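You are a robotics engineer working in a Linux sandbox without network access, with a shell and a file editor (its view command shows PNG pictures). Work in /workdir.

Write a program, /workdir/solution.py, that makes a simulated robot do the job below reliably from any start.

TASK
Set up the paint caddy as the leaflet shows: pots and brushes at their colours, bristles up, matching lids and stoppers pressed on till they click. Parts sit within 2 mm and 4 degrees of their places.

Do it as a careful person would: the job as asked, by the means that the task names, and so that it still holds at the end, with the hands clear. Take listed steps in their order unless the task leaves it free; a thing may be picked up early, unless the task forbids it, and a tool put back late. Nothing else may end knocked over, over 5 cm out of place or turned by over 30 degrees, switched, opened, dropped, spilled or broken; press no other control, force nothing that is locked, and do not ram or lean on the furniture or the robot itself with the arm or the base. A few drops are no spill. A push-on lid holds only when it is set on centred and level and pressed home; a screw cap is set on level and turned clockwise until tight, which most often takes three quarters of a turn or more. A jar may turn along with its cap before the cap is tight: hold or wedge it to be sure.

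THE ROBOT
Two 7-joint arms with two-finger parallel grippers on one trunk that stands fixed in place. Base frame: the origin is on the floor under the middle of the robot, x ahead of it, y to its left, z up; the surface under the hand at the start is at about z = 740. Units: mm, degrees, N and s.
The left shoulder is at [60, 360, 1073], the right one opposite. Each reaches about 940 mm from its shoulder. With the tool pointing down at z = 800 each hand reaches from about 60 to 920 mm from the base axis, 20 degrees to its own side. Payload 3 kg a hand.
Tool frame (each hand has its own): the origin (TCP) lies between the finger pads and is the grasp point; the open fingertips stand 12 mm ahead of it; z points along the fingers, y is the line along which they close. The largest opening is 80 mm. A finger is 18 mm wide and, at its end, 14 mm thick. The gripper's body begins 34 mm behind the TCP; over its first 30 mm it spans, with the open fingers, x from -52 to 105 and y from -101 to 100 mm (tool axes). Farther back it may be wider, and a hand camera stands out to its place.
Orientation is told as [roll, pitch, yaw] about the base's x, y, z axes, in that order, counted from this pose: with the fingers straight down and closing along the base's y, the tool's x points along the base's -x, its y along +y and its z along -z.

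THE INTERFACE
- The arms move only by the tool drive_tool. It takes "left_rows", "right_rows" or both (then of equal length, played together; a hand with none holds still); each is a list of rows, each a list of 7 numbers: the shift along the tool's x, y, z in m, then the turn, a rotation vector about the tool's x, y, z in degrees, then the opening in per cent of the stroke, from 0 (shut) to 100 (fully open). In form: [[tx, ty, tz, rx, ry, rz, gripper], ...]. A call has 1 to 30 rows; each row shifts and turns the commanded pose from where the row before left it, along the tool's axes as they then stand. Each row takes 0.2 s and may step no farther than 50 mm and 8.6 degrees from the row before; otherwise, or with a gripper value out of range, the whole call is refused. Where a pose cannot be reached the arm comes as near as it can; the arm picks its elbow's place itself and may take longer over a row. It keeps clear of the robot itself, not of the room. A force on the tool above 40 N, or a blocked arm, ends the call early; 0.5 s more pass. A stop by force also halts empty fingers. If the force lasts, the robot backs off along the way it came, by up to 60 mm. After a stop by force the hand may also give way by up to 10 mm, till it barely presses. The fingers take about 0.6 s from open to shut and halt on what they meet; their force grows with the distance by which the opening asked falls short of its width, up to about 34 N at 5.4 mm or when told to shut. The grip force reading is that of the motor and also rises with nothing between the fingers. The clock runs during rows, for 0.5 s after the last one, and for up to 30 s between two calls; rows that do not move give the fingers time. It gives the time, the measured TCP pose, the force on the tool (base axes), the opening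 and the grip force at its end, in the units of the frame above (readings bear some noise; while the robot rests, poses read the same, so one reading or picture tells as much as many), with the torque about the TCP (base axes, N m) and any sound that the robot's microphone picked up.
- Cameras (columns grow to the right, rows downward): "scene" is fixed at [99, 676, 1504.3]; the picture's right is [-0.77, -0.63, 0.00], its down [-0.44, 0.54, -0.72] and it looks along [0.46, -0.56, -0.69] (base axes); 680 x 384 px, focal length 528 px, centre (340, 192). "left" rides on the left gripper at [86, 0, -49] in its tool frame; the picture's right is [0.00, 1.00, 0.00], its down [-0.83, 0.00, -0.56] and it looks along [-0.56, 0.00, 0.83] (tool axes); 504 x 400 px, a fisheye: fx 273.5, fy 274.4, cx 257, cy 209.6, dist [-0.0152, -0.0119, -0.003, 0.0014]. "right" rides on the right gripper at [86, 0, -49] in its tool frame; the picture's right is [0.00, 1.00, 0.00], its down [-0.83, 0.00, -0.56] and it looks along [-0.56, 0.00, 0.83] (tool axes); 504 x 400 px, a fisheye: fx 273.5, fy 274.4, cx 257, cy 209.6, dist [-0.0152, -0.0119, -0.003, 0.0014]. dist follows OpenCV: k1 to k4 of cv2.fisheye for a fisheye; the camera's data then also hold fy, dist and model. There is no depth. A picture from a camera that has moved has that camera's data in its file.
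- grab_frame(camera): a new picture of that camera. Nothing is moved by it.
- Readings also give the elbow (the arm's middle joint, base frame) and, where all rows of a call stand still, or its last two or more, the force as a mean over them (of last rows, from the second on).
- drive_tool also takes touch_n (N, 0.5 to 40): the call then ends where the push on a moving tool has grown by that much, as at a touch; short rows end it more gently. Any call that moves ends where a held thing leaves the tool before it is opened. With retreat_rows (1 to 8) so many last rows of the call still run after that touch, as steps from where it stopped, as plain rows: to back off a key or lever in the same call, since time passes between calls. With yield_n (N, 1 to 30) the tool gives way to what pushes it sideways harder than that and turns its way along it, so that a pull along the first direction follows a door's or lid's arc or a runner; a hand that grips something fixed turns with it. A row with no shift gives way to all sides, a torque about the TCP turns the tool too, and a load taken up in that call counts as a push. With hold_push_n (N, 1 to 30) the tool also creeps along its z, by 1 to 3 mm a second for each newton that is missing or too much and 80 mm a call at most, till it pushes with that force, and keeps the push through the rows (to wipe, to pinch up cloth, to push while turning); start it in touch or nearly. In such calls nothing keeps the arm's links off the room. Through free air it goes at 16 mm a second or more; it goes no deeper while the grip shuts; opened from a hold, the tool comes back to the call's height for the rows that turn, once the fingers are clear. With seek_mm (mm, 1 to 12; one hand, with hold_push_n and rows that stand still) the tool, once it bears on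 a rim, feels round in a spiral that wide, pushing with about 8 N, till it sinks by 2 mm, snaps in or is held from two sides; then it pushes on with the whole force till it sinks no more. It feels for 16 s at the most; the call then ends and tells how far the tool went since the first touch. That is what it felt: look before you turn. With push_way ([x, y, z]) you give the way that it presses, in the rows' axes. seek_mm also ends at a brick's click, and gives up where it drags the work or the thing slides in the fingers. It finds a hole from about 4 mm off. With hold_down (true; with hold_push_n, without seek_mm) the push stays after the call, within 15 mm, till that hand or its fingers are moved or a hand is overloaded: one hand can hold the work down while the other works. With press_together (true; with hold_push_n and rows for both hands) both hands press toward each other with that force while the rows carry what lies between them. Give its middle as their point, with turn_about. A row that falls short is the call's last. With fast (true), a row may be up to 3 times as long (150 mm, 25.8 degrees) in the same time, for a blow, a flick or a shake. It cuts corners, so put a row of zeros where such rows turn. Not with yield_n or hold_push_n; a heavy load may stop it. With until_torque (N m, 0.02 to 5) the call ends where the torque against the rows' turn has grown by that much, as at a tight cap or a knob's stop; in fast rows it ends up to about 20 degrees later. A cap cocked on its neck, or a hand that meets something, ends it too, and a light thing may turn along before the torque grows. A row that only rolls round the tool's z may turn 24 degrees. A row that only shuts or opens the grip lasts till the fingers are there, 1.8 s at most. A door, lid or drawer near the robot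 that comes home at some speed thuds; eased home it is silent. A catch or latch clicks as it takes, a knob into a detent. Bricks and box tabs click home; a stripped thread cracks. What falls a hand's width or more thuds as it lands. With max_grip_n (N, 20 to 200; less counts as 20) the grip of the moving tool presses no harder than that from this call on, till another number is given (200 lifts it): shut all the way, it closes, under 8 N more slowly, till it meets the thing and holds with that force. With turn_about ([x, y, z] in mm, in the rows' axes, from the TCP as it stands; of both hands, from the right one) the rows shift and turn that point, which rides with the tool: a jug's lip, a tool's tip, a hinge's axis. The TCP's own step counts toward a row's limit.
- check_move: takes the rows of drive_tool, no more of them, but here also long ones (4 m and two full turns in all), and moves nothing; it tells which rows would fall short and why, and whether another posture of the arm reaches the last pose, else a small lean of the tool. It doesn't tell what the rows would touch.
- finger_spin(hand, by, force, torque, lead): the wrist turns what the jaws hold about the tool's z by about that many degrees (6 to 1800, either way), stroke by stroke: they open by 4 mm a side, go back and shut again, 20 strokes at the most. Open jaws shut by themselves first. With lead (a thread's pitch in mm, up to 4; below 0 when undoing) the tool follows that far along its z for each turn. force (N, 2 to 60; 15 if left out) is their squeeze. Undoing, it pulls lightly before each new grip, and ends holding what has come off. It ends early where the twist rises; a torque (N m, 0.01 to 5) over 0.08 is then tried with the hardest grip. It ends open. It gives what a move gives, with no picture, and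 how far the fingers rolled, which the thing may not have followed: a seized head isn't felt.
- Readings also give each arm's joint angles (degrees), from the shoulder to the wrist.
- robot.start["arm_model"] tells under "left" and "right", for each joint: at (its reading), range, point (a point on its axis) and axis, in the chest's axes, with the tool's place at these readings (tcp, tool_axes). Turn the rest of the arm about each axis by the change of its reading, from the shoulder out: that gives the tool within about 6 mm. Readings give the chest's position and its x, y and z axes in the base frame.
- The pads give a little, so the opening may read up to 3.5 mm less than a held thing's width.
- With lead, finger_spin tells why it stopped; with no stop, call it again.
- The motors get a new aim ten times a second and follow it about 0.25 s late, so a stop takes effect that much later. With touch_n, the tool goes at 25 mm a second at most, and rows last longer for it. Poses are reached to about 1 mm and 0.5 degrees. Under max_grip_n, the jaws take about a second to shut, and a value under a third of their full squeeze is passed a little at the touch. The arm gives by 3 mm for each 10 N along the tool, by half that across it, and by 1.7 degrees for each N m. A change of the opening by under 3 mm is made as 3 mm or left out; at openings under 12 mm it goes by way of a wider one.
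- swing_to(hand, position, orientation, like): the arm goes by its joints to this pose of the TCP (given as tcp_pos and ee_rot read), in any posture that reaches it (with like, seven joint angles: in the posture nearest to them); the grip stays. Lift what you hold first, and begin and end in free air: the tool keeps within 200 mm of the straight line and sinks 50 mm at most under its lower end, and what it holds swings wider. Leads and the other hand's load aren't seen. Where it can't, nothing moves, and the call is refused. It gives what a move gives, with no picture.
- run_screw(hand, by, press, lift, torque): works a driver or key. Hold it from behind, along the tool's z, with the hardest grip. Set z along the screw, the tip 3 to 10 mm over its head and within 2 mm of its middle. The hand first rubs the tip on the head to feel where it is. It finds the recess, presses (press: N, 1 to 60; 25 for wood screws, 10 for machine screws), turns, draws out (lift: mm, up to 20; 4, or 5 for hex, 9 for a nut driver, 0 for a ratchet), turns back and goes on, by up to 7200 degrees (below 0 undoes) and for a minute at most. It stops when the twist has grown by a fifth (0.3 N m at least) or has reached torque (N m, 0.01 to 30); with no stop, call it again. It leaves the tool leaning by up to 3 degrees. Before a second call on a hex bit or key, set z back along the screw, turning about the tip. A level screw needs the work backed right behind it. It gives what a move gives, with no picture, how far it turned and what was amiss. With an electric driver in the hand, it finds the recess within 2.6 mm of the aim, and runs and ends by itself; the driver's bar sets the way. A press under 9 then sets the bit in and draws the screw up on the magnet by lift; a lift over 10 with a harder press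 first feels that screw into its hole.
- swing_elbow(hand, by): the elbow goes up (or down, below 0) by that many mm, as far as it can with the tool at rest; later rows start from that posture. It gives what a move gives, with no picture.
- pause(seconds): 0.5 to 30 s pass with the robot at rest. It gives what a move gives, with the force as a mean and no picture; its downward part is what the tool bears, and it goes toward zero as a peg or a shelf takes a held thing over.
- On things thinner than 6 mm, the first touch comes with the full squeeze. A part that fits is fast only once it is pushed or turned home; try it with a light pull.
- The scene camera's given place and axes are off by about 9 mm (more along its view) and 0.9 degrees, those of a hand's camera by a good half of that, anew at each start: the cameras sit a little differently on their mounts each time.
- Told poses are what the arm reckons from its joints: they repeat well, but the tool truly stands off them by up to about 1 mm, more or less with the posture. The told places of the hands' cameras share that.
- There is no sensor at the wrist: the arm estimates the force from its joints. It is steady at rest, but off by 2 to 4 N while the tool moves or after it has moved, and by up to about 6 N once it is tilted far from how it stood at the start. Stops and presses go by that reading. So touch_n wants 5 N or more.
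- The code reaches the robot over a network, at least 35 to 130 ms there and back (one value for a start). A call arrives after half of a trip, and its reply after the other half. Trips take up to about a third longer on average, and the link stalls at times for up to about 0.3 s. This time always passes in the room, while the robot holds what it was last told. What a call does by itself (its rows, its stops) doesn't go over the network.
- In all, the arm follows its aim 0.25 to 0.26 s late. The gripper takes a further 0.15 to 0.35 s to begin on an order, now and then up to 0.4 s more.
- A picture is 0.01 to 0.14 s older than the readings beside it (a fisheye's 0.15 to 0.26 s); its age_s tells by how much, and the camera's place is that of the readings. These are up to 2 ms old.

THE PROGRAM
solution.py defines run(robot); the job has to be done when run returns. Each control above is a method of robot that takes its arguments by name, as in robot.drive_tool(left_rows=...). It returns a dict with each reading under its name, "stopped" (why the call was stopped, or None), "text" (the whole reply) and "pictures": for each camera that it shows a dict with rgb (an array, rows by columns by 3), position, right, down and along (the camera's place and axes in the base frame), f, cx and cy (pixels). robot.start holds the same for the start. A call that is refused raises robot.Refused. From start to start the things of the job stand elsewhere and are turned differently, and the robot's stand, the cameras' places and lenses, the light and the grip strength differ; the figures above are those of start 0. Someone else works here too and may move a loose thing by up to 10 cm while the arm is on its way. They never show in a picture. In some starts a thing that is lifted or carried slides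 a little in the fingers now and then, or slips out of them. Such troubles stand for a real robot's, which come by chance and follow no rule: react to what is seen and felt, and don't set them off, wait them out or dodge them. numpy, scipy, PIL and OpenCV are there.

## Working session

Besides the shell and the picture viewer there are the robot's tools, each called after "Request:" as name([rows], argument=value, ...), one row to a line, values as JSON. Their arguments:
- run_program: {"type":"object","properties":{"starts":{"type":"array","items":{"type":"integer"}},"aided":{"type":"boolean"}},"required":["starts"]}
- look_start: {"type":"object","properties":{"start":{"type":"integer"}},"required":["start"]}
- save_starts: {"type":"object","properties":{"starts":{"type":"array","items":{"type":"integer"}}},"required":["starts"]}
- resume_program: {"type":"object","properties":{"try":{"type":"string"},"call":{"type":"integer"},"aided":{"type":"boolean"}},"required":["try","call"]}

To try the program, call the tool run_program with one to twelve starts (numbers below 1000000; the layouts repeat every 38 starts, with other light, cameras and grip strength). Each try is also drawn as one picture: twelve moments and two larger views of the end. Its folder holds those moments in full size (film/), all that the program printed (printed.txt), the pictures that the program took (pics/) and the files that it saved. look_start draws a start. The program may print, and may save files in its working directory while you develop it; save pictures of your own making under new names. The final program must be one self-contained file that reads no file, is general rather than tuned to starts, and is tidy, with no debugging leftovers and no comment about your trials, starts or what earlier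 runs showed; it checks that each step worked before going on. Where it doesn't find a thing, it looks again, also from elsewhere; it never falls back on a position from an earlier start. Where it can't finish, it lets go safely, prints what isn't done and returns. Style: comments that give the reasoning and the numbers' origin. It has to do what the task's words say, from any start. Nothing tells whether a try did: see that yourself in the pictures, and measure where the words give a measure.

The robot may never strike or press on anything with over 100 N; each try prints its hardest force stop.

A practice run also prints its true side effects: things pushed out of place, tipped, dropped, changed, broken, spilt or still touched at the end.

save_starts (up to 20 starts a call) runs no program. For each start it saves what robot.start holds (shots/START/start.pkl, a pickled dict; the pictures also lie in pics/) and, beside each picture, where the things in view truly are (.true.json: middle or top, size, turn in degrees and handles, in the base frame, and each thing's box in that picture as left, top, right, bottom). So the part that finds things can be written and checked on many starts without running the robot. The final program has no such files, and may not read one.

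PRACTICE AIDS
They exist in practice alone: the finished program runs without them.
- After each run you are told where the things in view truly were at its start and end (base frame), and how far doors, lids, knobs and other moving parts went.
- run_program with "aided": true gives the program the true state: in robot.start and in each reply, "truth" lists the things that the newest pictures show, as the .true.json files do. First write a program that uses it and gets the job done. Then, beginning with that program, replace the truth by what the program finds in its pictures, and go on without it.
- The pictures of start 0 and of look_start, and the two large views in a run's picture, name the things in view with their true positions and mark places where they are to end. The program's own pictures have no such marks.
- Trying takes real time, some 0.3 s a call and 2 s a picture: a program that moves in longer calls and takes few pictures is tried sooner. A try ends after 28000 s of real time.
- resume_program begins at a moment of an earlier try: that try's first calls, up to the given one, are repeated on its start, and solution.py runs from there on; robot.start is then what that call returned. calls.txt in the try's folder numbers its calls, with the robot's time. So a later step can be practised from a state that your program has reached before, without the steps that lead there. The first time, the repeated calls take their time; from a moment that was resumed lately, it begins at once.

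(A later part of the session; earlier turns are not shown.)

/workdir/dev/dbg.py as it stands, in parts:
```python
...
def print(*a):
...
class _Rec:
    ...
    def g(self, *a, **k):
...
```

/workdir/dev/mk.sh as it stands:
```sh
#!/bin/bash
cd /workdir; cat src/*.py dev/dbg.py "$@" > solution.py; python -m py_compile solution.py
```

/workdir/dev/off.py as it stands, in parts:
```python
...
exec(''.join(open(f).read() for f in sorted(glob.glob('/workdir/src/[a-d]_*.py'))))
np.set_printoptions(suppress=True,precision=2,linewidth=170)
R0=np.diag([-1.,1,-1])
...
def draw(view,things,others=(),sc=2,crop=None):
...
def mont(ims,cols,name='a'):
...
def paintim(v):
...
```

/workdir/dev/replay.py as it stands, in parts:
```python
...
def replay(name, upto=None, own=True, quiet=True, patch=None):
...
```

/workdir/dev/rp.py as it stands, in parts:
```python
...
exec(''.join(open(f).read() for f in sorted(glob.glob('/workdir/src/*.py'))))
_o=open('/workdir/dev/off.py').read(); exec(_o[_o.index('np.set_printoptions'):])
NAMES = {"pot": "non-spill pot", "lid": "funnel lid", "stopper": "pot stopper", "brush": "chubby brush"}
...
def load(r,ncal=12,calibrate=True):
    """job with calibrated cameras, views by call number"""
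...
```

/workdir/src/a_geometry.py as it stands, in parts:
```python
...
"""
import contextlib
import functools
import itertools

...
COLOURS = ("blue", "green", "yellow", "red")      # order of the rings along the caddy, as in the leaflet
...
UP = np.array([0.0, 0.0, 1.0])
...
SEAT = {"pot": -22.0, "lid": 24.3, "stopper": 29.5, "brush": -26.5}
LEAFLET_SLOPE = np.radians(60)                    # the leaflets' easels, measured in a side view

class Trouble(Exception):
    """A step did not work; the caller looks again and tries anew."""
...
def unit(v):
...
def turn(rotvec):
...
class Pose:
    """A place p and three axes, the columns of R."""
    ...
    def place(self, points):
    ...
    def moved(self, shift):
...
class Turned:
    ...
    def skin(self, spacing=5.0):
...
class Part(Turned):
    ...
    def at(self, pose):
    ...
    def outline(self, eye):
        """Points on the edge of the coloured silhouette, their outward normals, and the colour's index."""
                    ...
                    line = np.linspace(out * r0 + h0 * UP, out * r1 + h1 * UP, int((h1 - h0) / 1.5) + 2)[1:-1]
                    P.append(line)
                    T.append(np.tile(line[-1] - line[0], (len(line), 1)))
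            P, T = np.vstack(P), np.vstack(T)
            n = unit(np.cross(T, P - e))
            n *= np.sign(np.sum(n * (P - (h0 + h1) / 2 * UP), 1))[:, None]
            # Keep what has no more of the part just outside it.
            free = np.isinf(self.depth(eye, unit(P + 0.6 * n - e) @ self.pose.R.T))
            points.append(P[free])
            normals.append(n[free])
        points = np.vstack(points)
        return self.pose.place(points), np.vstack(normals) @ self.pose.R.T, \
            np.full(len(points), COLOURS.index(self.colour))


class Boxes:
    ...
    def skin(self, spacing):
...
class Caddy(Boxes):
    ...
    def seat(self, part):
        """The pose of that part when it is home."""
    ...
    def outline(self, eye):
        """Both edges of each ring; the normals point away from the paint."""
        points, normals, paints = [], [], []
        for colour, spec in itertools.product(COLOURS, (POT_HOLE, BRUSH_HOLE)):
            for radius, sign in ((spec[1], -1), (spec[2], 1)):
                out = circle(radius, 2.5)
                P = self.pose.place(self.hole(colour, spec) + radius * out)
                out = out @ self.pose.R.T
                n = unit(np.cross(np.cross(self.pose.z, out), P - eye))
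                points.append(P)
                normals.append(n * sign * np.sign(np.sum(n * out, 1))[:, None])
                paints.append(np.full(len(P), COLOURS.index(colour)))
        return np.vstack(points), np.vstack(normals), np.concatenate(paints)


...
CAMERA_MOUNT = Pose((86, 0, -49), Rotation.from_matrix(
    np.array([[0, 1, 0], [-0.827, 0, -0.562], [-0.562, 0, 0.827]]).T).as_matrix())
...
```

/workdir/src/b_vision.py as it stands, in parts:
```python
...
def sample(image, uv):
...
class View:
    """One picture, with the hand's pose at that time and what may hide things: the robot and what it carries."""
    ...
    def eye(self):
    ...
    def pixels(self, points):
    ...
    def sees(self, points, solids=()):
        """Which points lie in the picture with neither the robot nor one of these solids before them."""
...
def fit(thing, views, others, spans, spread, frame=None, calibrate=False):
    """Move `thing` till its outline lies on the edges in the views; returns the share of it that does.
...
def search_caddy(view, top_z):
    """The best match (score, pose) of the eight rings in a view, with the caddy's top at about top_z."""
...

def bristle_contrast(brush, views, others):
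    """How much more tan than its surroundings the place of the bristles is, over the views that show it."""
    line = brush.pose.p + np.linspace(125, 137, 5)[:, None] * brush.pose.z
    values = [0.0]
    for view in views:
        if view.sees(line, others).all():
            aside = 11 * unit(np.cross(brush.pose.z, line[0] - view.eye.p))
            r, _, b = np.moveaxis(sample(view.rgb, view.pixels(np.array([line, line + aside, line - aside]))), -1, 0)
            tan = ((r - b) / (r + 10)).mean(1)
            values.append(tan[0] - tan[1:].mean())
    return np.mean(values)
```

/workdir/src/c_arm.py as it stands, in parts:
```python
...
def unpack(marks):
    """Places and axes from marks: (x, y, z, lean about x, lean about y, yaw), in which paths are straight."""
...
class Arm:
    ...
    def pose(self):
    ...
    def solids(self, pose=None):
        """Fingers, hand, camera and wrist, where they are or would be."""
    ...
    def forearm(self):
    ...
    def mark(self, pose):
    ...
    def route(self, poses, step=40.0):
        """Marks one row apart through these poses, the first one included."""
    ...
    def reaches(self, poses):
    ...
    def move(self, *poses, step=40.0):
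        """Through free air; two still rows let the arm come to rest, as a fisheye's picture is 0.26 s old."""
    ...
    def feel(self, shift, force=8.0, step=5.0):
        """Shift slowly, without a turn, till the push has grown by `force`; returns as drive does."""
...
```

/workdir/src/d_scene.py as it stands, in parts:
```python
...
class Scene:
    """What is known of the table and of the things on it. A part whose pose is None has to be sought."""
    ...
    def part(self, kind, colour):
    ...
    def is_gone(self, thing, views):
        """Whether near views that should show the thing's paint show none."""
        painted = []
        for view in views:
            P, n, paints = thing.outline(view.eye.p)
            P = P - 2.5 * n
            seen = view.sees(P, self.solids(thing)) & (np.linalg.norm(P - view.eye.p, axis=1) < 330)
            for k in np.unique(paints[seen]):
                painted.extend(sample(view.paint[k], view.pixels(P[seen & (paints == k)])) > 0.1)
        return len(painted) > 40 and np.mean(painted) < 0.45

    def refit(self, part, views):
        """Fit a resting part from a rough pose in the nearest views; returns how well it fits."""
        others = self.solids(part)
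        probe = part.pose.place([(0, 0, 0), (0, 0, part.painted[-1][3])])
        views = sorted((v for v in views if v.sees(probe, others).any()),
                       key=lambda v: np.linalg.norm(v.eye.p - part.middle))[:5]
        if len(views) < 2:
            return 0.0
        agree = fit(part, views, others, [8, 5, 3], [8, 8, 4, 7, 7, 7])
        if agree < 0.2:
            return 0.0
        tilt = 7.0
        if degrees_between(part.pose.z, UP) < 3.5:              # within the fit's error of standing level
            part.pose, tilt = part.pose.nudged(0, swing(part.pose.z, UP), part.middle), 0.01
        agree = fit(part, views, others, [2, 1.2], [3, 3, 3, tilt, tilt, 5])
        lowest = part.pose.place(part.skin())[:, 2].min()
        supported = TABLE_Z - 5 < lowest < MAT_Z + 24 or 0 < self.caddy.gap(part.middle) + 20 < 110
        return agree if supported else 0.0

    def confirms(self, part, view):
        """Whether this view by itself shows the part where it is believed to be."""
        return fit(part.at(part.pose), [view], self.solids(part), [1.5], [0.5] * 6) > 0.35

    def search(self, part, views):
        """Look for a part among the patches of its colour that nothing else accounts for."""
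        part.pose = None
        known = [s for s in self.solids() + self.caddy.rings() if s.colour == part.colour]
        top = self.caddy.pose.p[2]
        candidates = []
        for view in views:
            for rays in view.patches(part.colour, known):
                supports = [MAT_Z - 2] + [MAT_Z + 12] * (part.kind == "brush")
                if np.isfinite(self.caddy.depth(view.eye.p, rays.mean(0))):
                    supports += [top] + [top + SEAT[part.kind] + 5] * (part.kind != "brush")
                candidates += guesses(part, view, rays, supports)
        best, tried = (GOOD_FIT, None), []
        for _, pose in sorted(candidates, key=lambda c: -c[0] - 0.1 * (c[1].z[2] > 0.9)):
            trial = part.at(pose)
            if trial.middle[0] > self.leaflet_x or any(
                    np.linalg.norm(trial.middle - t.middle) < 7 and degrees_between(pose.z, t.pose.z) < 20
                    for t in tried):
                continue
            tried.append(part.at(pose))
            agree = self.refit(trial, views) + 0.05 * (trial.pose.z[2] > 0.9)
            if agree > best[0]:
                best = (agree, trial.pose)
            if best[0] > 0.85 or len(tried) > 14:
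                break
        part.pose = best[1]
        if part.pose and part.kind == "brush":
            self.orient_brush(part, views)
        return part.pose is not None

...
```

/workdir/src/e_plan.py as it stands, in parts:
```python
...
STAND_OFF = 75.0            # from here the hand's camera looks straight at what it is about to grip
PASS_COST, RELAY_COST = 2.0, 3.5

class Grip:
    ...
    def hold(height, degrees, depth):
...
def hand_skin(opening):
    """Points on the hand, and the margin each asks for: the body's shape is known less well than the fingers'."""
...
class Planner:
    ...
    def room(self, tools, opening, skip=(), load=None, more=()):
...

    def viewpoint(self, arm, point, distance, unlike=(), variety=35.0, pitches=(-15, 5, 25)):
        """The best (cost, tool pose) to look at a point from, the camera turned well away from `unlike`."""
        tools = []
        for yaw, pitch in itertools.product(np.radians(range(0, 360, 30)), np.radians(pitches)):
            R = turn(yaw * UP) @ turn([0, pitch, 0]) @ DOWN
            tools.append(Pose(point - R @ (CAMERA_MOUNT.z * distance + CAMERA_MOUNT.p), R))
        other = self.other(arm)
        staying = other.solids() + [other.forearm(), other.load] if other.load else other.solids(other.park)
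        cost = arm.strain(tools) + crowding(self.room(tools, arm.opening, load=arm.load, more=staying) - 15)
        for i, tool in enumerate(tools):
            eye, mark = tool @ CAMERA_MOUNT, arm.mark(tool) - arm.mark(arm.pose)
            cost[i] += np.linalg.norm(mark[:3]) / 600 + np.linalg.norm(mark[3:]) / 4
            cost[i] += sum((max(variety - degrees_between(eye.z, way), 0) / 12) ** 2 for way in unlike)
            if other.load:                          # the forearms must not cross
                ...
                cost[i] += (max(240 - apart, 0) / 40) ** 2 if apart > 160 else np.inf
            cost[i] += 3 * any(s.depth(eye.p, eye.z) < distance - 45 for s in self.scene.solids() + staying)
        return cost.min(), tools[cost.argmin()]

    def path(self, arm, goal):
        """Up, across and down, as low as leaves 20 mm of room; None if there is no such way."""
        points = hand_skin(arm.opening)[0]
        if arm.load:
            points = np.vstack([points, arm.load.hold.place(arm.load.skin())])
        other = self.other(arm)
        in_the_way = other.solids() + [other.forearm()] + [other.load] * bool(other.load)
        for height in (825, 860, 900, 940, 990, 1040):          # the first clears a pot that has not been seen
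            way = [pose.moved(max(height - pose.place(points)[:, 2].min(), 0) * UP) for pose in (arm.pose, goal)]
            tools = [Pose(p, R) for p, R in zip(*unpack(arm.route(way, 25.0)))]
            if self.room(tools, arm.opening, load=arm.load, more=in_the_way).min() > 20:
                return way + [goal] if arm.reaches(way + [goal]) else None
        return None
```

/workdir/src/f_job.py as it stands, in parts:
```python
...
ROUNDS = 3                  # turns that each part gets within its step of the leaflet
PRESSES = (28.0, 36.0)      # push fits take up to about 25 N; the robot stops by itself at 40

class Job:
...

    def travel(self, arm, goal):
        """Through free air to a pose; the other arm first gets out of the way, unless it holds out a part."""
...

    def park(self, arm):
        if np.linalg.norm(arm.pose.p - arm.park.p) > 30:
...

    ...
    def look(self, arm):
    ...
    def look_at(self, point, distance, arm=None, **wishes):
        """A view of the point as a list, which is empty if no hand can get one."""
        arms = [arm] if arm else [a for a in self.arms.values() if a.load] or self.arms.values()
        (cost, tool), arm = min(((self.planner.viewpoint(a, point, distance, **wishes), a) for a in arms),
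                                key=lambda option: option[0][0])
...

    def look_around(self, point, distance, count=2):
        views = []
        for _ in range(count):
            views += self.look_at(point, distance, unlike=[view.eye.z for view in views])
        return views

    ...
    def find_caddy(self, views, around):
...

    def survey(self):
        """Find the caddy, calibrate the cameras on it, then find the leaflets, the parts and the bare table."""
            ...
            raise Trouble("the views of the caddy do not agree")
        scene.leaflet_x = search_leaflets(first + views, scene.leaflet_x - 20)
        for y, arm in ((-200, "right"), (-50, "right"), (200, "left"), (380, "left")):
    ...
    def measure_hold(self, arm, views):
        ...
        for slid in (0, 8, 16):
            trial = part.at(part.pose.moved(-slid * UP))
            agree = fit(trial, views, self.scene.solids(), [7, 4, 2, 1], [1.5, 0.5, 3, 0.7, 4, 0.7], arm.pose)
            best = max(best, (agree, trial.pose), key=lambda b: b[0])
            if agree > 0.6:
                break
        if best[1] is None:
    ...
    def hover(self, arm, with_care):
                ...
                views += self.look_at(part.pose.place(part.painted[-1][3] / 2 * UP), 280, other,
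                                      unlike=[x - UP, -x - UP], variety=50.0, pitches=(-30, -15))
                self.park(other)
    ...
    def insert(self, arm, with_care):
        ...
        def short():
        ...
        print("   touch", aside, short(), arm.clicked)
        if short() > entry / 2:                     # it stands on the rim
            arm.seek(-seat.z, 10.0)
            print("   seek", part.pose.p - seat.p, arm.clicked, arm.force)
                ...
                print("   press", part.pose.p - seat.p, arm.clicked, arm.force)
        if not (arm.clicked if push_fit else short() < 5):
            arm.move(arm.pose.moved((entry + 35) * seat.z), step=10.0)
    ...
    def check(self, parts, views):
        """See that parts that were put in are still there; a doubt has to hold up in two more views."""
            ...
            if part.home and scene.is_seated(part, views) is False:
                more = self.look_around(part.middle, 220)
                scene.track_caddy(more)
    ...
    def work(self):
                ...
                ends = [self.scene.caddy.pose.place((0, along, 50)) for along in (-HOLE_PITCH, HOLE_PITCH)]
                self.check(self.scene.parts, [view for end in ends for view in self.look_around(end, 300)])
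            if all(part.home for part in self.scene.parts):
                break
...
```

```bash
cd /workdir/dev; cat off.py | tail -24; cat > t13.py <<'E'
from replay import *
ns,job,V,log,F=replay('015_start2',760)
globals().update({k:v for k,v in ns.items() if k!='print'})
_o=open('/workdir/dev/off.py').read(); exec(_o[_o.index('np.set_printoptions'):])
ks=[k for k in V if 445<k<516 or 735<k<760]; print([(k,V[k].hand) for k in ks])
pickle.dump({k:(V[k].rgb,V[k].paint[1]) for k in ks},open('/tmp/g.pk','wb'))
E
python t13.py
```

```text
def old(cams,f):
    r=pickle.load(open(f,'rb')); h,p=list(r['pictures'].items())[0]; return mkview(cams[h],p,r['state'],h)
def cams_of(i):
    s=pickle.load(open(f'/workdir/shots/{i}/start.pkl','rb')); return {h:Camera(s['pictures'][h]) for h in HANDS},s
def draw(view,things,others=(),sc=2,crop=None):
    im=cv2.resize(np.ascontiguousarray((255*(view.rgb.clip(0,255)/255)**.8)[...,::-1]).astype('u1'),None,fx=sc,fy=sc,interpolation=cv2.INTER_CUBIC)
    for t in things:
        P,n,k=t.outline(view.eye.p)
        if not len(P): continue
        s=view.sees(P,[o for o in others if o is not t]); off,g,scl=view.edges(P,n,k,1.0)
        for u,a,b,o in zip(view.pixels(P),s,g,off*scl):
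            cv2.circle(im,tuple(np.rint((u+.5)*sc-.5).astype(int).tolist()),1 if sc>1.5 else 0,(255,255,255) if a and b and abs(o)<1 else (255,0,255) if a else (90,90,0),-1)
    if crop:
        u=np.rint(view.pixels(things[0].middle)*sc).astype(int); im=cv2.getRectSubPix(im,(crop,crop),(float(u[0]),float(u[1])))
    return im
def mont(ims,cols,name='a'):
    H=max(i.shape[0] for i in ims);W=max(i.shape[1] for i in ims)
    ims=[cv2.copyMakeBorder(i,0,H-i.shape[0],0,W-i.shape[1],0) for i in ims]
    while len(ims)%cols: ims.append(np.zeros_like(ims[0]))
    cv2.imwrite(f'/workdir/v/{name}.png',np.vstack([np.hstack(ims[i:i+cols]) for i in range(0,len(ims),cols)]))
def paintim(v):
    im=np.zeros(v.rgb.shape,'f4')
    for p,c in zip(v.paint,[(255,80,0),(0,255,0),(0,255,255),(0,0,255)]): im+=p[...,None]/.6*np.float32(c)
    return im.clip(0,255).astype('u1')
[(451, 'left'), (454, 'left'), (466, 'left'), (467, 'right'), (480, 'right'), (483, 'left'), (496, 'right'), (499, 'left'), (509, 'right'), (512, 'right'), (515, 'right'), (736, 'left'), (739, 'left'), (742, 'left'), (745, 'left'), (748, 'left'), (751, 'left'), (754, 'left'), (757, 'left')]
```

```bash
cd /workdir/dev; cat > t14.py <<'E'
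import pickle,cv2,numpy as np
G=pickle.load(open('/tmp/g.pk','rb'))
rows=[]
for ks in ((451,454,467),(483,509,754)):
    rows.append(np.hstack([(255*(G[k][0].clip(0,255)/255)**.8)[...,::-1].astype('u1') for k in ks]))
    rows.append(np.hstack([np.repeat((G[k][1]/.6*255).astype('u1')[...,None],3,2) for k in ks]))
cv2.imwrite('/workdir/v/a.png',np.vstack(rows))
E
python t14.py
```

```text
(no output)
```

View /workdir/v/a.png

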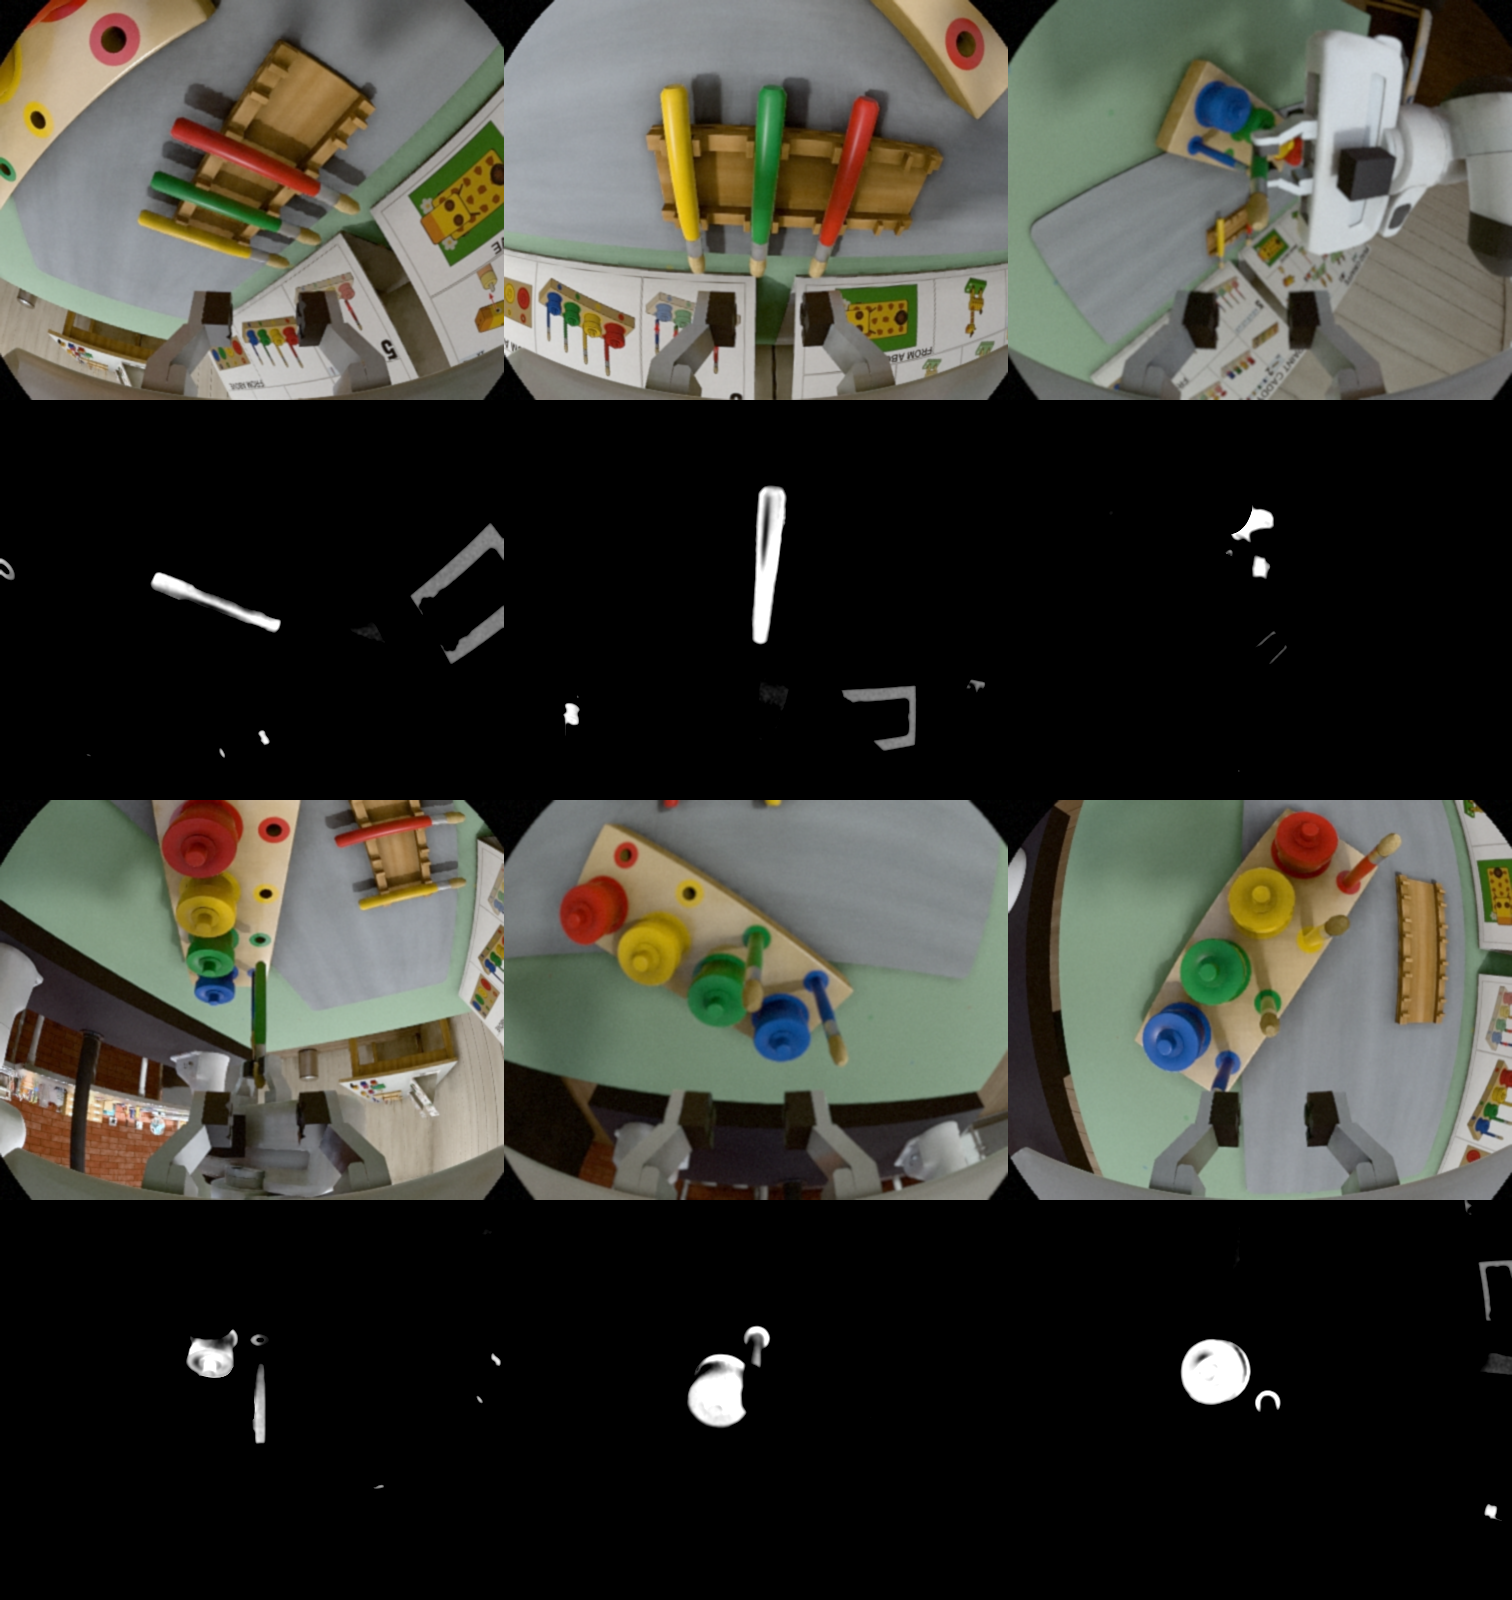

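```bash
cd /workdir; for r in 2 3 4; do grep -E "PLAN .* lid|hold|caddy|touch|seek|since" runs/015_start$r/trace.txt | sed -n '/PLAN .* lid/,$p' | head -24 | cut -c1-175 | sed 's/ cpu.*//; s/drive_tool. the//; s/| stopped in row 10 (.* hand)//'; echo; done; grep "\[491" runs/015_start2/trace.txt
```

```text
 153   232s PLAN blue lid [654.2 -15.5 751.6] right insert phi 0 lean/yaw [ -0.  -0. -55.]
 167   253s   grip right 57.1 err [-0.7  0.6 -0.5] tilt 0/0 hold [-0.   0.  19.6]
 172   264s   hold [ 0.1  0.2 19.1] axis [1.4 0.1] agree 0.99 err [-0.4  0.2  0.6] tilt 1/0
 172   264s   caddy [519.  195.1 775.5] agree 1.00
   touch [-0.4  0.8 -0. ] -0.13698500815457143 False
 183   279s   caddy [519.  195.2 775.5] agree 1.00
 183   279s PLAN green lid [564.2 -15.6 753.3] right insert phi 0 lean/yaw [-0. -0. 91.]
 203 green lid: the caddy has been moved
 204   310s PLAN green lid [564.3 -16.3 752.7] right insert phi 0 lean/yaw [ 0. -0. 77.]
 216   326s   grip right 56.5 err [ 0.2  0.6 -1.2] tilt 0/0 hold [-0.1 -0.  15.3]
 220   330s   hold [-0.1  0.4 15.1] axis [ 0.9 -0.1] agree 1.00 err [-0.5  0.7 -0.7] tilt 1/0
 220   330s   caddy [518.2 194.9 775.6] agree 1.00
   touch [ 0.5 -0.4  0. ] 10.775845547345723 False
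   [226  right tool went since the first touch: [3.1, -2.6, -0.6]
   seek [ 3.3 -1.6 -0. ] False [-2.   1.   7.9]
 233   363s   caddy [523.3 194.8 775.6] agree 0.87
 233   363s PLAN yellow lid [ 682.3 -114.2  752.8] right insert phi 0 lean/yaw [ -0.  -0. -58.]
 245   382s   grip right 56.8 err [-1.6  1.  -1.2] tilt 0/0 hold [-0.1 -0.  15.6]
 249   390s   hold [ 0.6  0.2 15. ] axis [ 0.1 -0.1] agree 1.00 err [-0.7 -0.6  0.2] tilt 1/0
 249   390s   caddy [523.4 194.7 775.6] agree 0.99
   touch [ 0.5  0.2 -0. ] 10.664916568315599 False
   [255  right tool went since the first touch: [0.0, 0.0, -0.2]
   seek [0.8 0.9 1.9] False [0.7 2.8 6. ]
 262   423s   caddy [524.1 196.5 775.6] agree 0.97

 152   209s PLAN blue lid [ 710.1 -162.5  752.5] right insert phi 0 lean/yaw [ -0.  -0. -27.]
 169   236s PLAN blue lid [ 709.5 -162.3  753. ] right insert phi 0 lean/yaw [ 0. -0. 29.]
 177   244s PLAN blue lid [696.4 -87.9 753.4] right insert phi 0 lean/yaw [  0.  -0. 114.]
 189   259s   grip right 56.8 err [ 0.4 -1.1  0. ] tilt 0/0 hold [-0.2  0.  15.4]
 193   264s   hold [-0.4  0.3 14.7] axis [ 1.3 -0.2] agree 0.99 err [ 0.4 -1.   0. ] tilt 2/1
 193   264s   caddy [527.9  53.6 775.9] agree 1.00
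   touch [-0.4 -0.2  0. ] 1.7055448766036505 False
 205   279s   caddy [528.3  54.4 775.9] agree 0.99
 205   279s PLAN green lid [ 619.8 -170.3  752.4] right insert phi 0 lean/yaw [ -0.  -0. -36.]
 217   298s   grip right 57.0 err [ 1.3 -1.  -1.2] tilt 0/0 hold [-0.1  0.  15.2]
 221   304s   hold [ 0.8  0.3 14.4] axis [ 0.7 -0. ] agree 1.00 err [ 0.5 -0.7  0.4] tilt 1/0
 221   304s   caddy [528.6  54.5 775.9] agree 0.98
   touch [ 0.4 -0.2 -0. ] 10.959710956097616 False
   [227  right tool went since the first touch: [0.1, 0.5, -0.3]
   seek [0.3 1.5 1.3] False [-6.7 -2.7  8.7]
 232   335s   caddy [528.5  56.3 775.9] agree 0.97
 232   335s PLAN yellow lid [ 670.2 -316.2  749.1] right insert phi 0 lean/yaw [ 3. -2. 52.]
 244   351s   grip right 56.6 err [ 1.1 -0.6 -0.5] tilt 10/10 hold [-0.1 -0.  19.9]
 248   356s   hold [ 0.8  0.5 19.6] axis [-0.2 -0.4] agree 1.00 err [-0.2 -1.   0.1] tilt 0/1
 248   356s   caddy [528.5  56.  775.9] agree 1.00
   touch [-0.5  0.7  0. ] 2.1247273249925978 False
 258   370s   caddy [528.6  56.7 775.9] agree 0.99
 258   370s PLAN red lid [ 514.9 -267.8  752.5] right insert phi 0 lean/yaw [-0. -0. 84.]
 270   386s   grip right 56.7 err [ 0.3 -0.4 -0.4] tilt 0/0 hold [-0.6  0.  14.6]

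 178   257s PLAN blue lid [ 656.7 -101.   752.7] right insert phi 0 lean/yaw [-0. -0. -8.]
 193   280s   grip right 57.1 err [-1.4 -0.  -1.1] tilt 0/0 hold [-0.2 -0.  15.4]
 197   284s   hold [ 0.1 -0.  14.7] axis [0.4 0.4] agree 0.85 err [-0.8 -0.3  0.5] tilt 1/1
 197   284s   caddy [580.4 105.3 775.5] agree 0.96
   touch [ 0.1 -0.   0. ] 11.82036131284837 False
   [203  right tool went since the first touch: [-0.1, 0.0, -0.7]
   seek [0.6 0.7 1.7] False [-0.2  2.9  8.4]
 210   317s   caddy [581.5 107.9 775.5] agree 0.97
 210   317s PLAN green lid [ 565.5 -117.1  752.5] left insert phi 0 lean/yaw [   0.   -0. -131.]
 224   341s   grip left 57.1 err [ 0.2 -1.3 -0.5] tilt 0/0 hold [-0.2  0.  15.5]
 228   349s   hold [-0.4 -0.1 15.4] axis [0.9 0.2] agree 0.88 err [ 0.6 -1.4 -0.9] tilt 1/1
 228   349s   caddy [582.3 106.1 775.5] agree 0.97
   touch [-0.5  0.1 -0. ] 1.7514885758423882 False
 240   365s   caddy [582.7 105.9 775.5] agree 1.00
 240   365s PLAN yellow lid [ 658.2 -266.6  750.2] right insert phi 0 lean/yaw [ 7. -2. 72.]
 254   386s   grip right 56.2 err [-0.2  0.  -0.2] tilt 9/9 hold [-0.5 -0.  19.4]
 258   392s   hold [ 0.1 -0.  19.2] axis [ 0.8 -0.3] agree 0.94 err [-1.3 -0.6  0.2] tilt 1/1
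 258   392s   caddy [581.4 107.2 775.5] agree 0.91
   touch [-0.2  0.1 -0. ] 2.2615755263119146 False
 270   407s   caddy [582.3 108.2 775.5] agree 0.94
 270   407s PLAN red lid [ 544.  -232.9  752. ] left insert phi 0 lean/yaw [ -4.  -4. -45.]
 284   430s   grip left 57.3 err [-0.6 -1.6 -1.4] tilt 0/0 hold [-0.4 -0.  20.7]
 288   436s   hold [-0.1 -0.  20.5] axis [ 1.2 -0.1] agree 0.95 err [-0.  -0.3 -0.4] tilt 1/0
 288   436s   caddy [583.8 107.1 775.5] agree 0.96

   [491 drive_tool] the right tool went since the first touch: [-0.4, -1.1, -1.1]
```

```bash
cd /workdir/dev; cat > t13.py <<'E'
from replay import *
ns,job,V,log,F=replay('015_start2',195)
globals().update({k:v for k,v in ns.items() if k!='print'})
_o=open('/workdir/dev/off.py').read(); exec(_o[_o.index('np.set_printoptions'):])
print(F.keys(),[k for k in V if k>180])
v=F['take_up']['views'][-1]; s=job.scene
mont([draw(v,[s.caddy],s.solids(),1.5),cv2.resize(paintim(v),None,fx=1.5,fy=1.5)],2)
E
python t13.py
```

```text
dict_keys(['replay', 'run', 'work', 'finish', 'take_up', 'measure_caddy', 'look_around', 'look_at', 'travel', 'move', 'drive', 'call']) [183, 191, 194]
```

View /workdir/v/a.png

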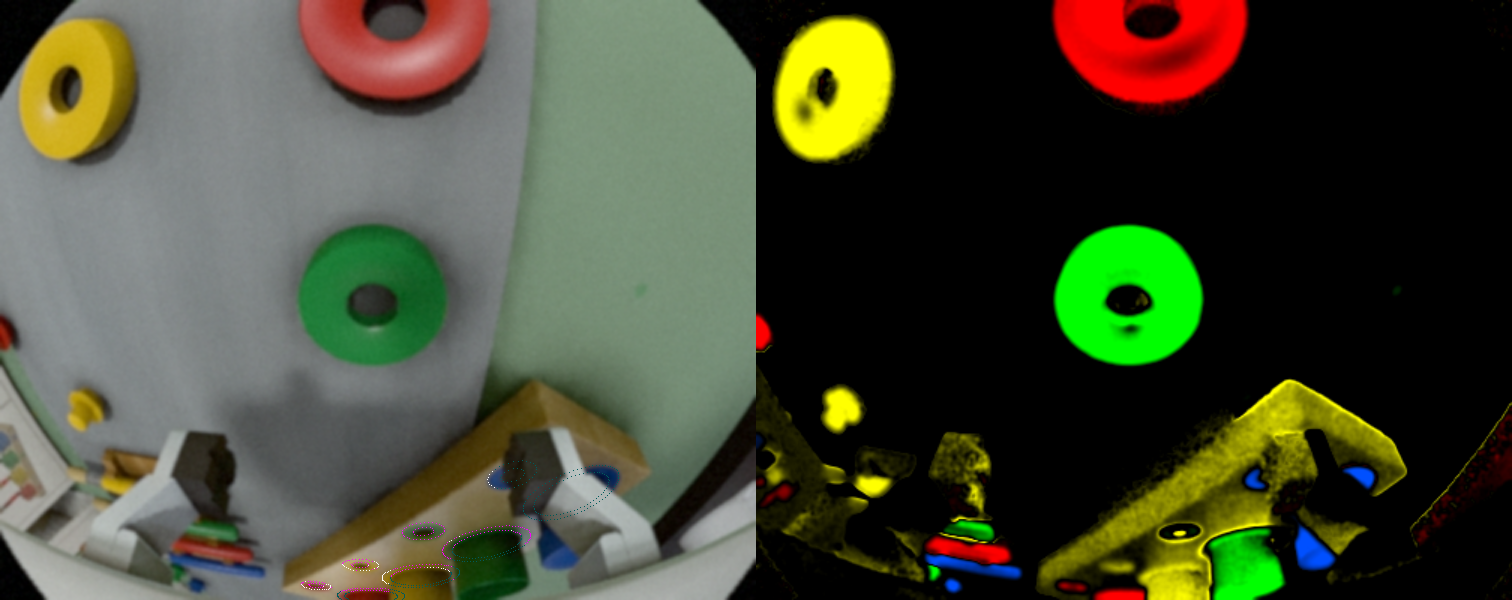

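```bash
cd /workdir; cat > dev/ed.py <<'E'
def sub(path, old, new, count=1):
    path='/workdir/'+path
    s=open(path).read()
    assert s.count(old)>=1, (path, old)
    open(path,'w').write(s.replace(old,new,count))
def between(path, a, b, new):
    path='/workdir/'+path
    s=open(path).read(); i=s.index(a); j=s.index(b,i+1) if b else len(s)
    open(path,'w').write(s[:i]+new+s[j:])
E
python - <<'E'
exec(open('/workdir/dev/ed.py').read())
sub('src/a_geometry.py','''LEAFLET_SLOPE = ''','''GRAZING = np.radians(32)                          # seen flatter than this, the gloss hides the paint's colour
LEAFLET_SLOPE = ''')
sub('src/a_geometry.py','''            points.append(P[free])
''','''            if self.kind == "brush":
                free &= np.abs(unit(P - e)[:, 2]) < np.cos(GRAZING)
            points.append(P[free])
''')
sub('src/a_geometry.py','''        return np.vstack(points), np.vstack(normals), np.concatenate(paints)
''','''        steep = unit(eye - np.vstack(points)) @ self.pose.z > np.sin(GRAZING)
        return np.vstack(points)[steep], np.vstack(normals)[steep], np.concatenate(paints)[steep]
''')
sub('src/b_vision.py','''def bristle_contrast(''','''def slide_along(brush, views, others):
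    """Shift a brush along its axis onto the painted stretch; its few end edges could not draw a fit so far."""
    length = brush.painted[-1][3]
    heights = np.arange(-30.0, length + 30)
    line = brush.pose.place(heights[:, None] * UP)
    votes = np.zeros(len(line))
    for view in views:
        fair = view.sees(line, others) & (np.abs(unit(line - view.eye.p) @ brush.pose.z) < np.cos(GRAZING))
        votes += fair * (sample(view.paint[COLOURS.index(brush.colour)], view.pixels(line)).clip(0, 0.3) - 0.15)
    shifts = np.arange(-24.0, 25)
    scores = [votes[(heights > s) & (heights < s + length)].sum() - 0.02 * abs(s) for s in shifts]
    brush.pose = brush.pose.moved(shifts[np.argmax(scores)] * brush.pose.z)


def bristle_contrast(''')
sub('src/d_scene.py','''        tilt = 7.0
''','''        if part.kind == "brush":
            slide_along(part, views, others)
            fit(part, views, others, [5, 3], [4, 4, 4, 3, 3, 3])
        tilt = 7.0
''')
sub('src/d_scene.py','''            P, n, paints = thing.outline(view.eye.p)
            P = P - 2.5 * n
''','''            P, n, paints = thing.outline(view.eye.p)
            if not len(P):
                continue
            P = P - 2.5 * n
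''')
between('src/e_plan.py','    def viewpoint(','        tools = []','''    def viewpoints(self, arm, point, distance, unlike=(), variety=35.0, pitches=(-15, 5, 25)):
        """Ways (cost, arm, tool pose) to look at a point; the camera should be turned well away from `unlike`."""
''')
sub('src/e_plan.py','''        return cost.min(), tools[cost.argmin()]
''','''        return [(c, arm, tool) for c, tool in zip(cost, tools) if np.isfinite(c)]
''')
between('src/e_plan.py','    def path(',None,'''    def path(self, arm, goal):
        """Up, across and down by the shortest way that leaves 20 mm of room; None if there is no such way."""
        points = hand_skin(arm.opening)[0]
        if arm.load:
            points = np.vstack([points, arm.load.hold.place(arm.load.skin())])
        other = self.other(arm)
        in_the_way = other.solids() + [other.forearm()] + [other.load] * bool(other.load)

        def roomy(tools):
            return self.room(tools, arm.opening, load=arm.load, more=in_the_way).min() > 20

        def raised(pose):
            lowest = pose.place(points)[:, 2].min()
            return [pose.moved(lift * UP) for lift in np.unique((HEIGHTS - lowest).clip(0))
                    if roomy([pose.moved(lift * UP)])]

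        ways = []
        for start, end in itertools.product(raised(arm.pose), raised(goal)):
            middle = Pose(*unpack((arm.mark(start) + arm.mark(end)) / 2))
            aside = 130 * unit(np.cross(UP, end.p - start.p))
            ways += [[start, *via, end, goal] for via in ([], [middle.moved(aside)], [middle.moved(-aside)])]
        ways.sort(key=lambda way: np.linalg.norm(np.diff([pose.p for pose in [arm.pose] + way], axis=0), axis=1).sum())
        clear = (way for way in ways if roomy([Pose(p, R) for p, R in zip(*unpack(arm.route(way[:-1], 25.0)))]))
        return next((way for way in itertools.islice(clear, 6) if arm.reaches(way)), None)
''')
sub('src/e_plan.py','''PASS_COST, RELAY''','''HEIGHTS = np.array([825, 860, 915, 970, 1040])      # to travel at; the first clears a pot that has not been seen
PASS_COST, RELAY''')
between('src/f_job.py','    def travel(','    def park(','''    def try_travel(self, arm, goal):
        """Through free air to a pose, if there is a way; the other arm makes room unless it holds out a part."""
        other = self.planner.other(arm)
        if not other.load:
            self.park(other)
        path = self.planner.path(arm, goal)
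        if path is None:
            self.park(arm)
            path = self.planner.path(arm, goal)
        if path:
            arm.move(*path)
        return bool(path)

    def travel(self, arm, goal):
        if not self.try_travel(arm, goal):
            raise Trouble(f"the {arm.name} arm finds no way")

''')
between('src/f_job.py','        (cost, tool), arm = min(','    def look_around(','''        options = [option for a in arms for option in self.planner.viewpoints(a, point, distance, **wishes)]
        for _, arm, tool in sorted(options, key=lambda option: option[0])[:4]:
            if self.try_travel(arm, tool):
                return [self.look(arm)]
        return []

''')
sub('src/f_job.py','''    def look_around(self, point, distance, count=2):
        views = []
        for _ in range(count):
            views += self.look_at(point, distance, unlike=[view.eye.z for view in views])
''','''    def look_around(self, point, distance, count=2, **wishes):
        views = []
        for _ in range(count):
            views += self.look_at(point, distance, unlike=[view.eye.z for view in views], **wishes)
''')
between('src/f_job.py','    def survey(','        scene.leaflet_x = search_leaflets','''    def calibrate(self, views):
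        """Find the caddy and fit it and both cameras' mounts to views from all round; returns those views."""
        scene = self.scene
        between_hands = np.mean([arm.pose.p for arm in self.arms.values()], 0)
        caddy = scene.caddy = Caddy(self.find_caddy(views, between_hands))
        # Till they are measured, the leaflets are taken to stand right behind the caddy.
        scene.leaflet_x = caddy.pose.place(caddy.skin(400))[:, 0].max() + 20
        views = []
        for arm in self.arms.values():
            # A camera's shift and turn on its mount only come apart if the views differ in way and distance.
            for along, distance in ((0, 300), (60, 230), (-60, 230), (0, 210), (-80, 260), (80, 260)):
                unlike = [view.eye.z for view in views if view.camera is arm.camera]
                views += self.look_at(caddy.pose.place((0, along, 0)), distance, arm, unlike=unlike, variety=45.0)
                if len(views) == 1:
                    caddy.pose = self.find_caddy(views, caddy.pose.p)
        for spans in ([10, 8, 6], [4, 3], [2, 1.5, 1]):
            fit(caddy, views, [], spans, [20, 20, 5, 3, 3, 5], calibrate=True)
        return views

    def survey(self):
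        """Calibrate on the caddy, then find the leaflets, the parts and the bare table."""
        scene = self.scene
        first = views = [self.view(arm, self.robot.start["pictures"][arm.name]) for arm in self.arms.values()]
        for _ in range(3):                          # the views disagree if the caddy was moved between them
            views = self.calibrate(views[-2:])
            if all(scene.confirms(scene.caddy, view) for view in views):
                break
            for arm in self.arms.values():
                arm.camera.mount = CAMERA_MOUNT
        else:
            raise Trouble("the views of the caddy do not agree")
''')
between('src/d_scene.py','    def confirms(','    def search(','''    def confirms(self, thing, view):
        """Whether this view by itself shows the thing where it is believed to be."""
        return fit(copy.copy(thing), [view], self.solids(thing), [1.5], [0.5] * 6) > 0.35

''')
sub('src/a_geometry.py','import contextlib\n','import contextlib\nimport copy\n')
sub('src/f_job.py','''            trial = part.at(part.pose.moved(-slid * UP))
            agree = fit(trial, views, self.scene.solids(), [7, 4, 2, 1], [1.5, 0.5, 3, 0.7, 4, 0.7], arm.pose)
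''','''            trial = part.at(part.pose.moved(-slid * UP))
            if part.kind == "brush":
                slide_along(trial, views, self.scene.solids())
            agree = fit(trial, views, self.scene.solids(), [7, 4, 2, 1], [2, 0.5, 3, 0.7, 4, 0.7], arm.pose)
''')
sub('src/f_job.py','''        if short() > entry / 2:                     # it stands on the rim
''','''        if short() > 3 and (push_fit or short() < entry - 8):       # a chamfer or a tight hole takes a little more
            arm.feel(-(short() + 6) * seat.z, 11.0, step=3.0)
            print("   again", short(), arm.clicked, arm.force)
        if short() > entry / 2:                     # it stands on the rim
''')
sub('src/f_job.py','if not (arm.clicked if push_fit else short() < 5):','if not (arm.clicked if push_fit else short() < entry / 3):')
sub('src/f_job.py','more = self.look_around(part.middle, 220)','more = self.look_around(part.middle, 250, pitches=OBLIQUE)')
sub('src/f_job.py','variety=50.0, pitches=(-30, -15))','variety=50.0, pitches=OBLIQUE)')
sub('src/f_job.py','''                self.check(self.scene.parts, [view for end in ends for view in self.look_around(end, 300)])
''','''                views = [view for end in ends for view in self.look_around(end, 300, pitches=OBLIQUE)]
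                self.check(self.scene.parts, views)
''')
sub('src/f_job.py','''PRESSES = ''','''OBLIQUE = (-30, -15)        # pitches of the tool at which its camera sees upright things from the side
PRESSES = ''')
E
dev/mk.sh; cd dev; cat > t13.py <<'E'
from replay import *
ns,job,V,log,F=replay('015_start2',470)
old=job.scene
exec(open('rp.py').read())
def conv(v): 
    w=View.__new__(View); w.__dict__=v.__dict__; return w
s=Scene(); s.caddy=Caddy(Pose(old.caddy.pose.p,old.caddy.pose.R))
b=s.part('brush','green'); b.pose=Pose.along([752-71.5,183.7,757.5],[1,0,0])
print(s.refit(b,[conv(V[451]),conv(V[454])]),b.middle,b.pose.z)
cad=Caddy(Pose([517.5,194.8,775.5],turn(np.radians(-124+90)*UP)))
cad=Caddy(max((search_caddy(conv(v),775.5) for v in list(V.values())[:2]),key=lambda m:m[0])[1]); vs=[conv(v) for v in list(V.values())[:12]]
print(fit(cad,vs,[],[6,4,2,1],[20,20,5,3,3,5]))
print([round(fit(copy.copy(cad),[v],[],[1.5],[.5]*6),2) for v in vs],[len(cad.outline(v.eye.p)[0]) for v in vs])
E
python t13.py
```

```text
Traceback (most recent call last):
  File "/workdir/dev/t13.py", line 7, in <module>
    s=Scene(); s.caddy=Caddy(Pose(old.caddy.pose.p,old.caddy.pose.R))
                                  ^^^^^^^^^
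AttributeError: 'function' object has no attribute 'caddy'
```

```bash
cd /workdir/dev; sed -i 's/old=job/OLD=job/; s/old\.caddy/OLD.caddy/g' t13.py; python t13.py
```

```text
0.8431372549019608 [739.22 181.42 764.08] [1. 0. 0.]
0.9563406940063092
[np.float64(1.0), np.float64(0.85), np.float64(0.96), np.float64(0.98), np.float64(1.0), np.float64(0.99), np.float64(0.99), np.float64(1.0), np.float64(0.93), np.float64(0.99), np.float64(0.96), np.float64(0.78)] [768, 427, 715, 677, 768, 768, 768, 731, 502, 768, 768, 673]
```

```bash
cd /workdir; python - <<'E'
exec(open('/workdir/dev/ed.py').read())
sub('src/f_job.py','''            if all(scene.confirms(scene.caddy, view) for view in views):
''','''            if sum(scene.confirms(scene.caddy, view) for view in views) >= max(len(views) - 1, 8):
''')
E
dev/mk.sh
```

```text
(no output)
```

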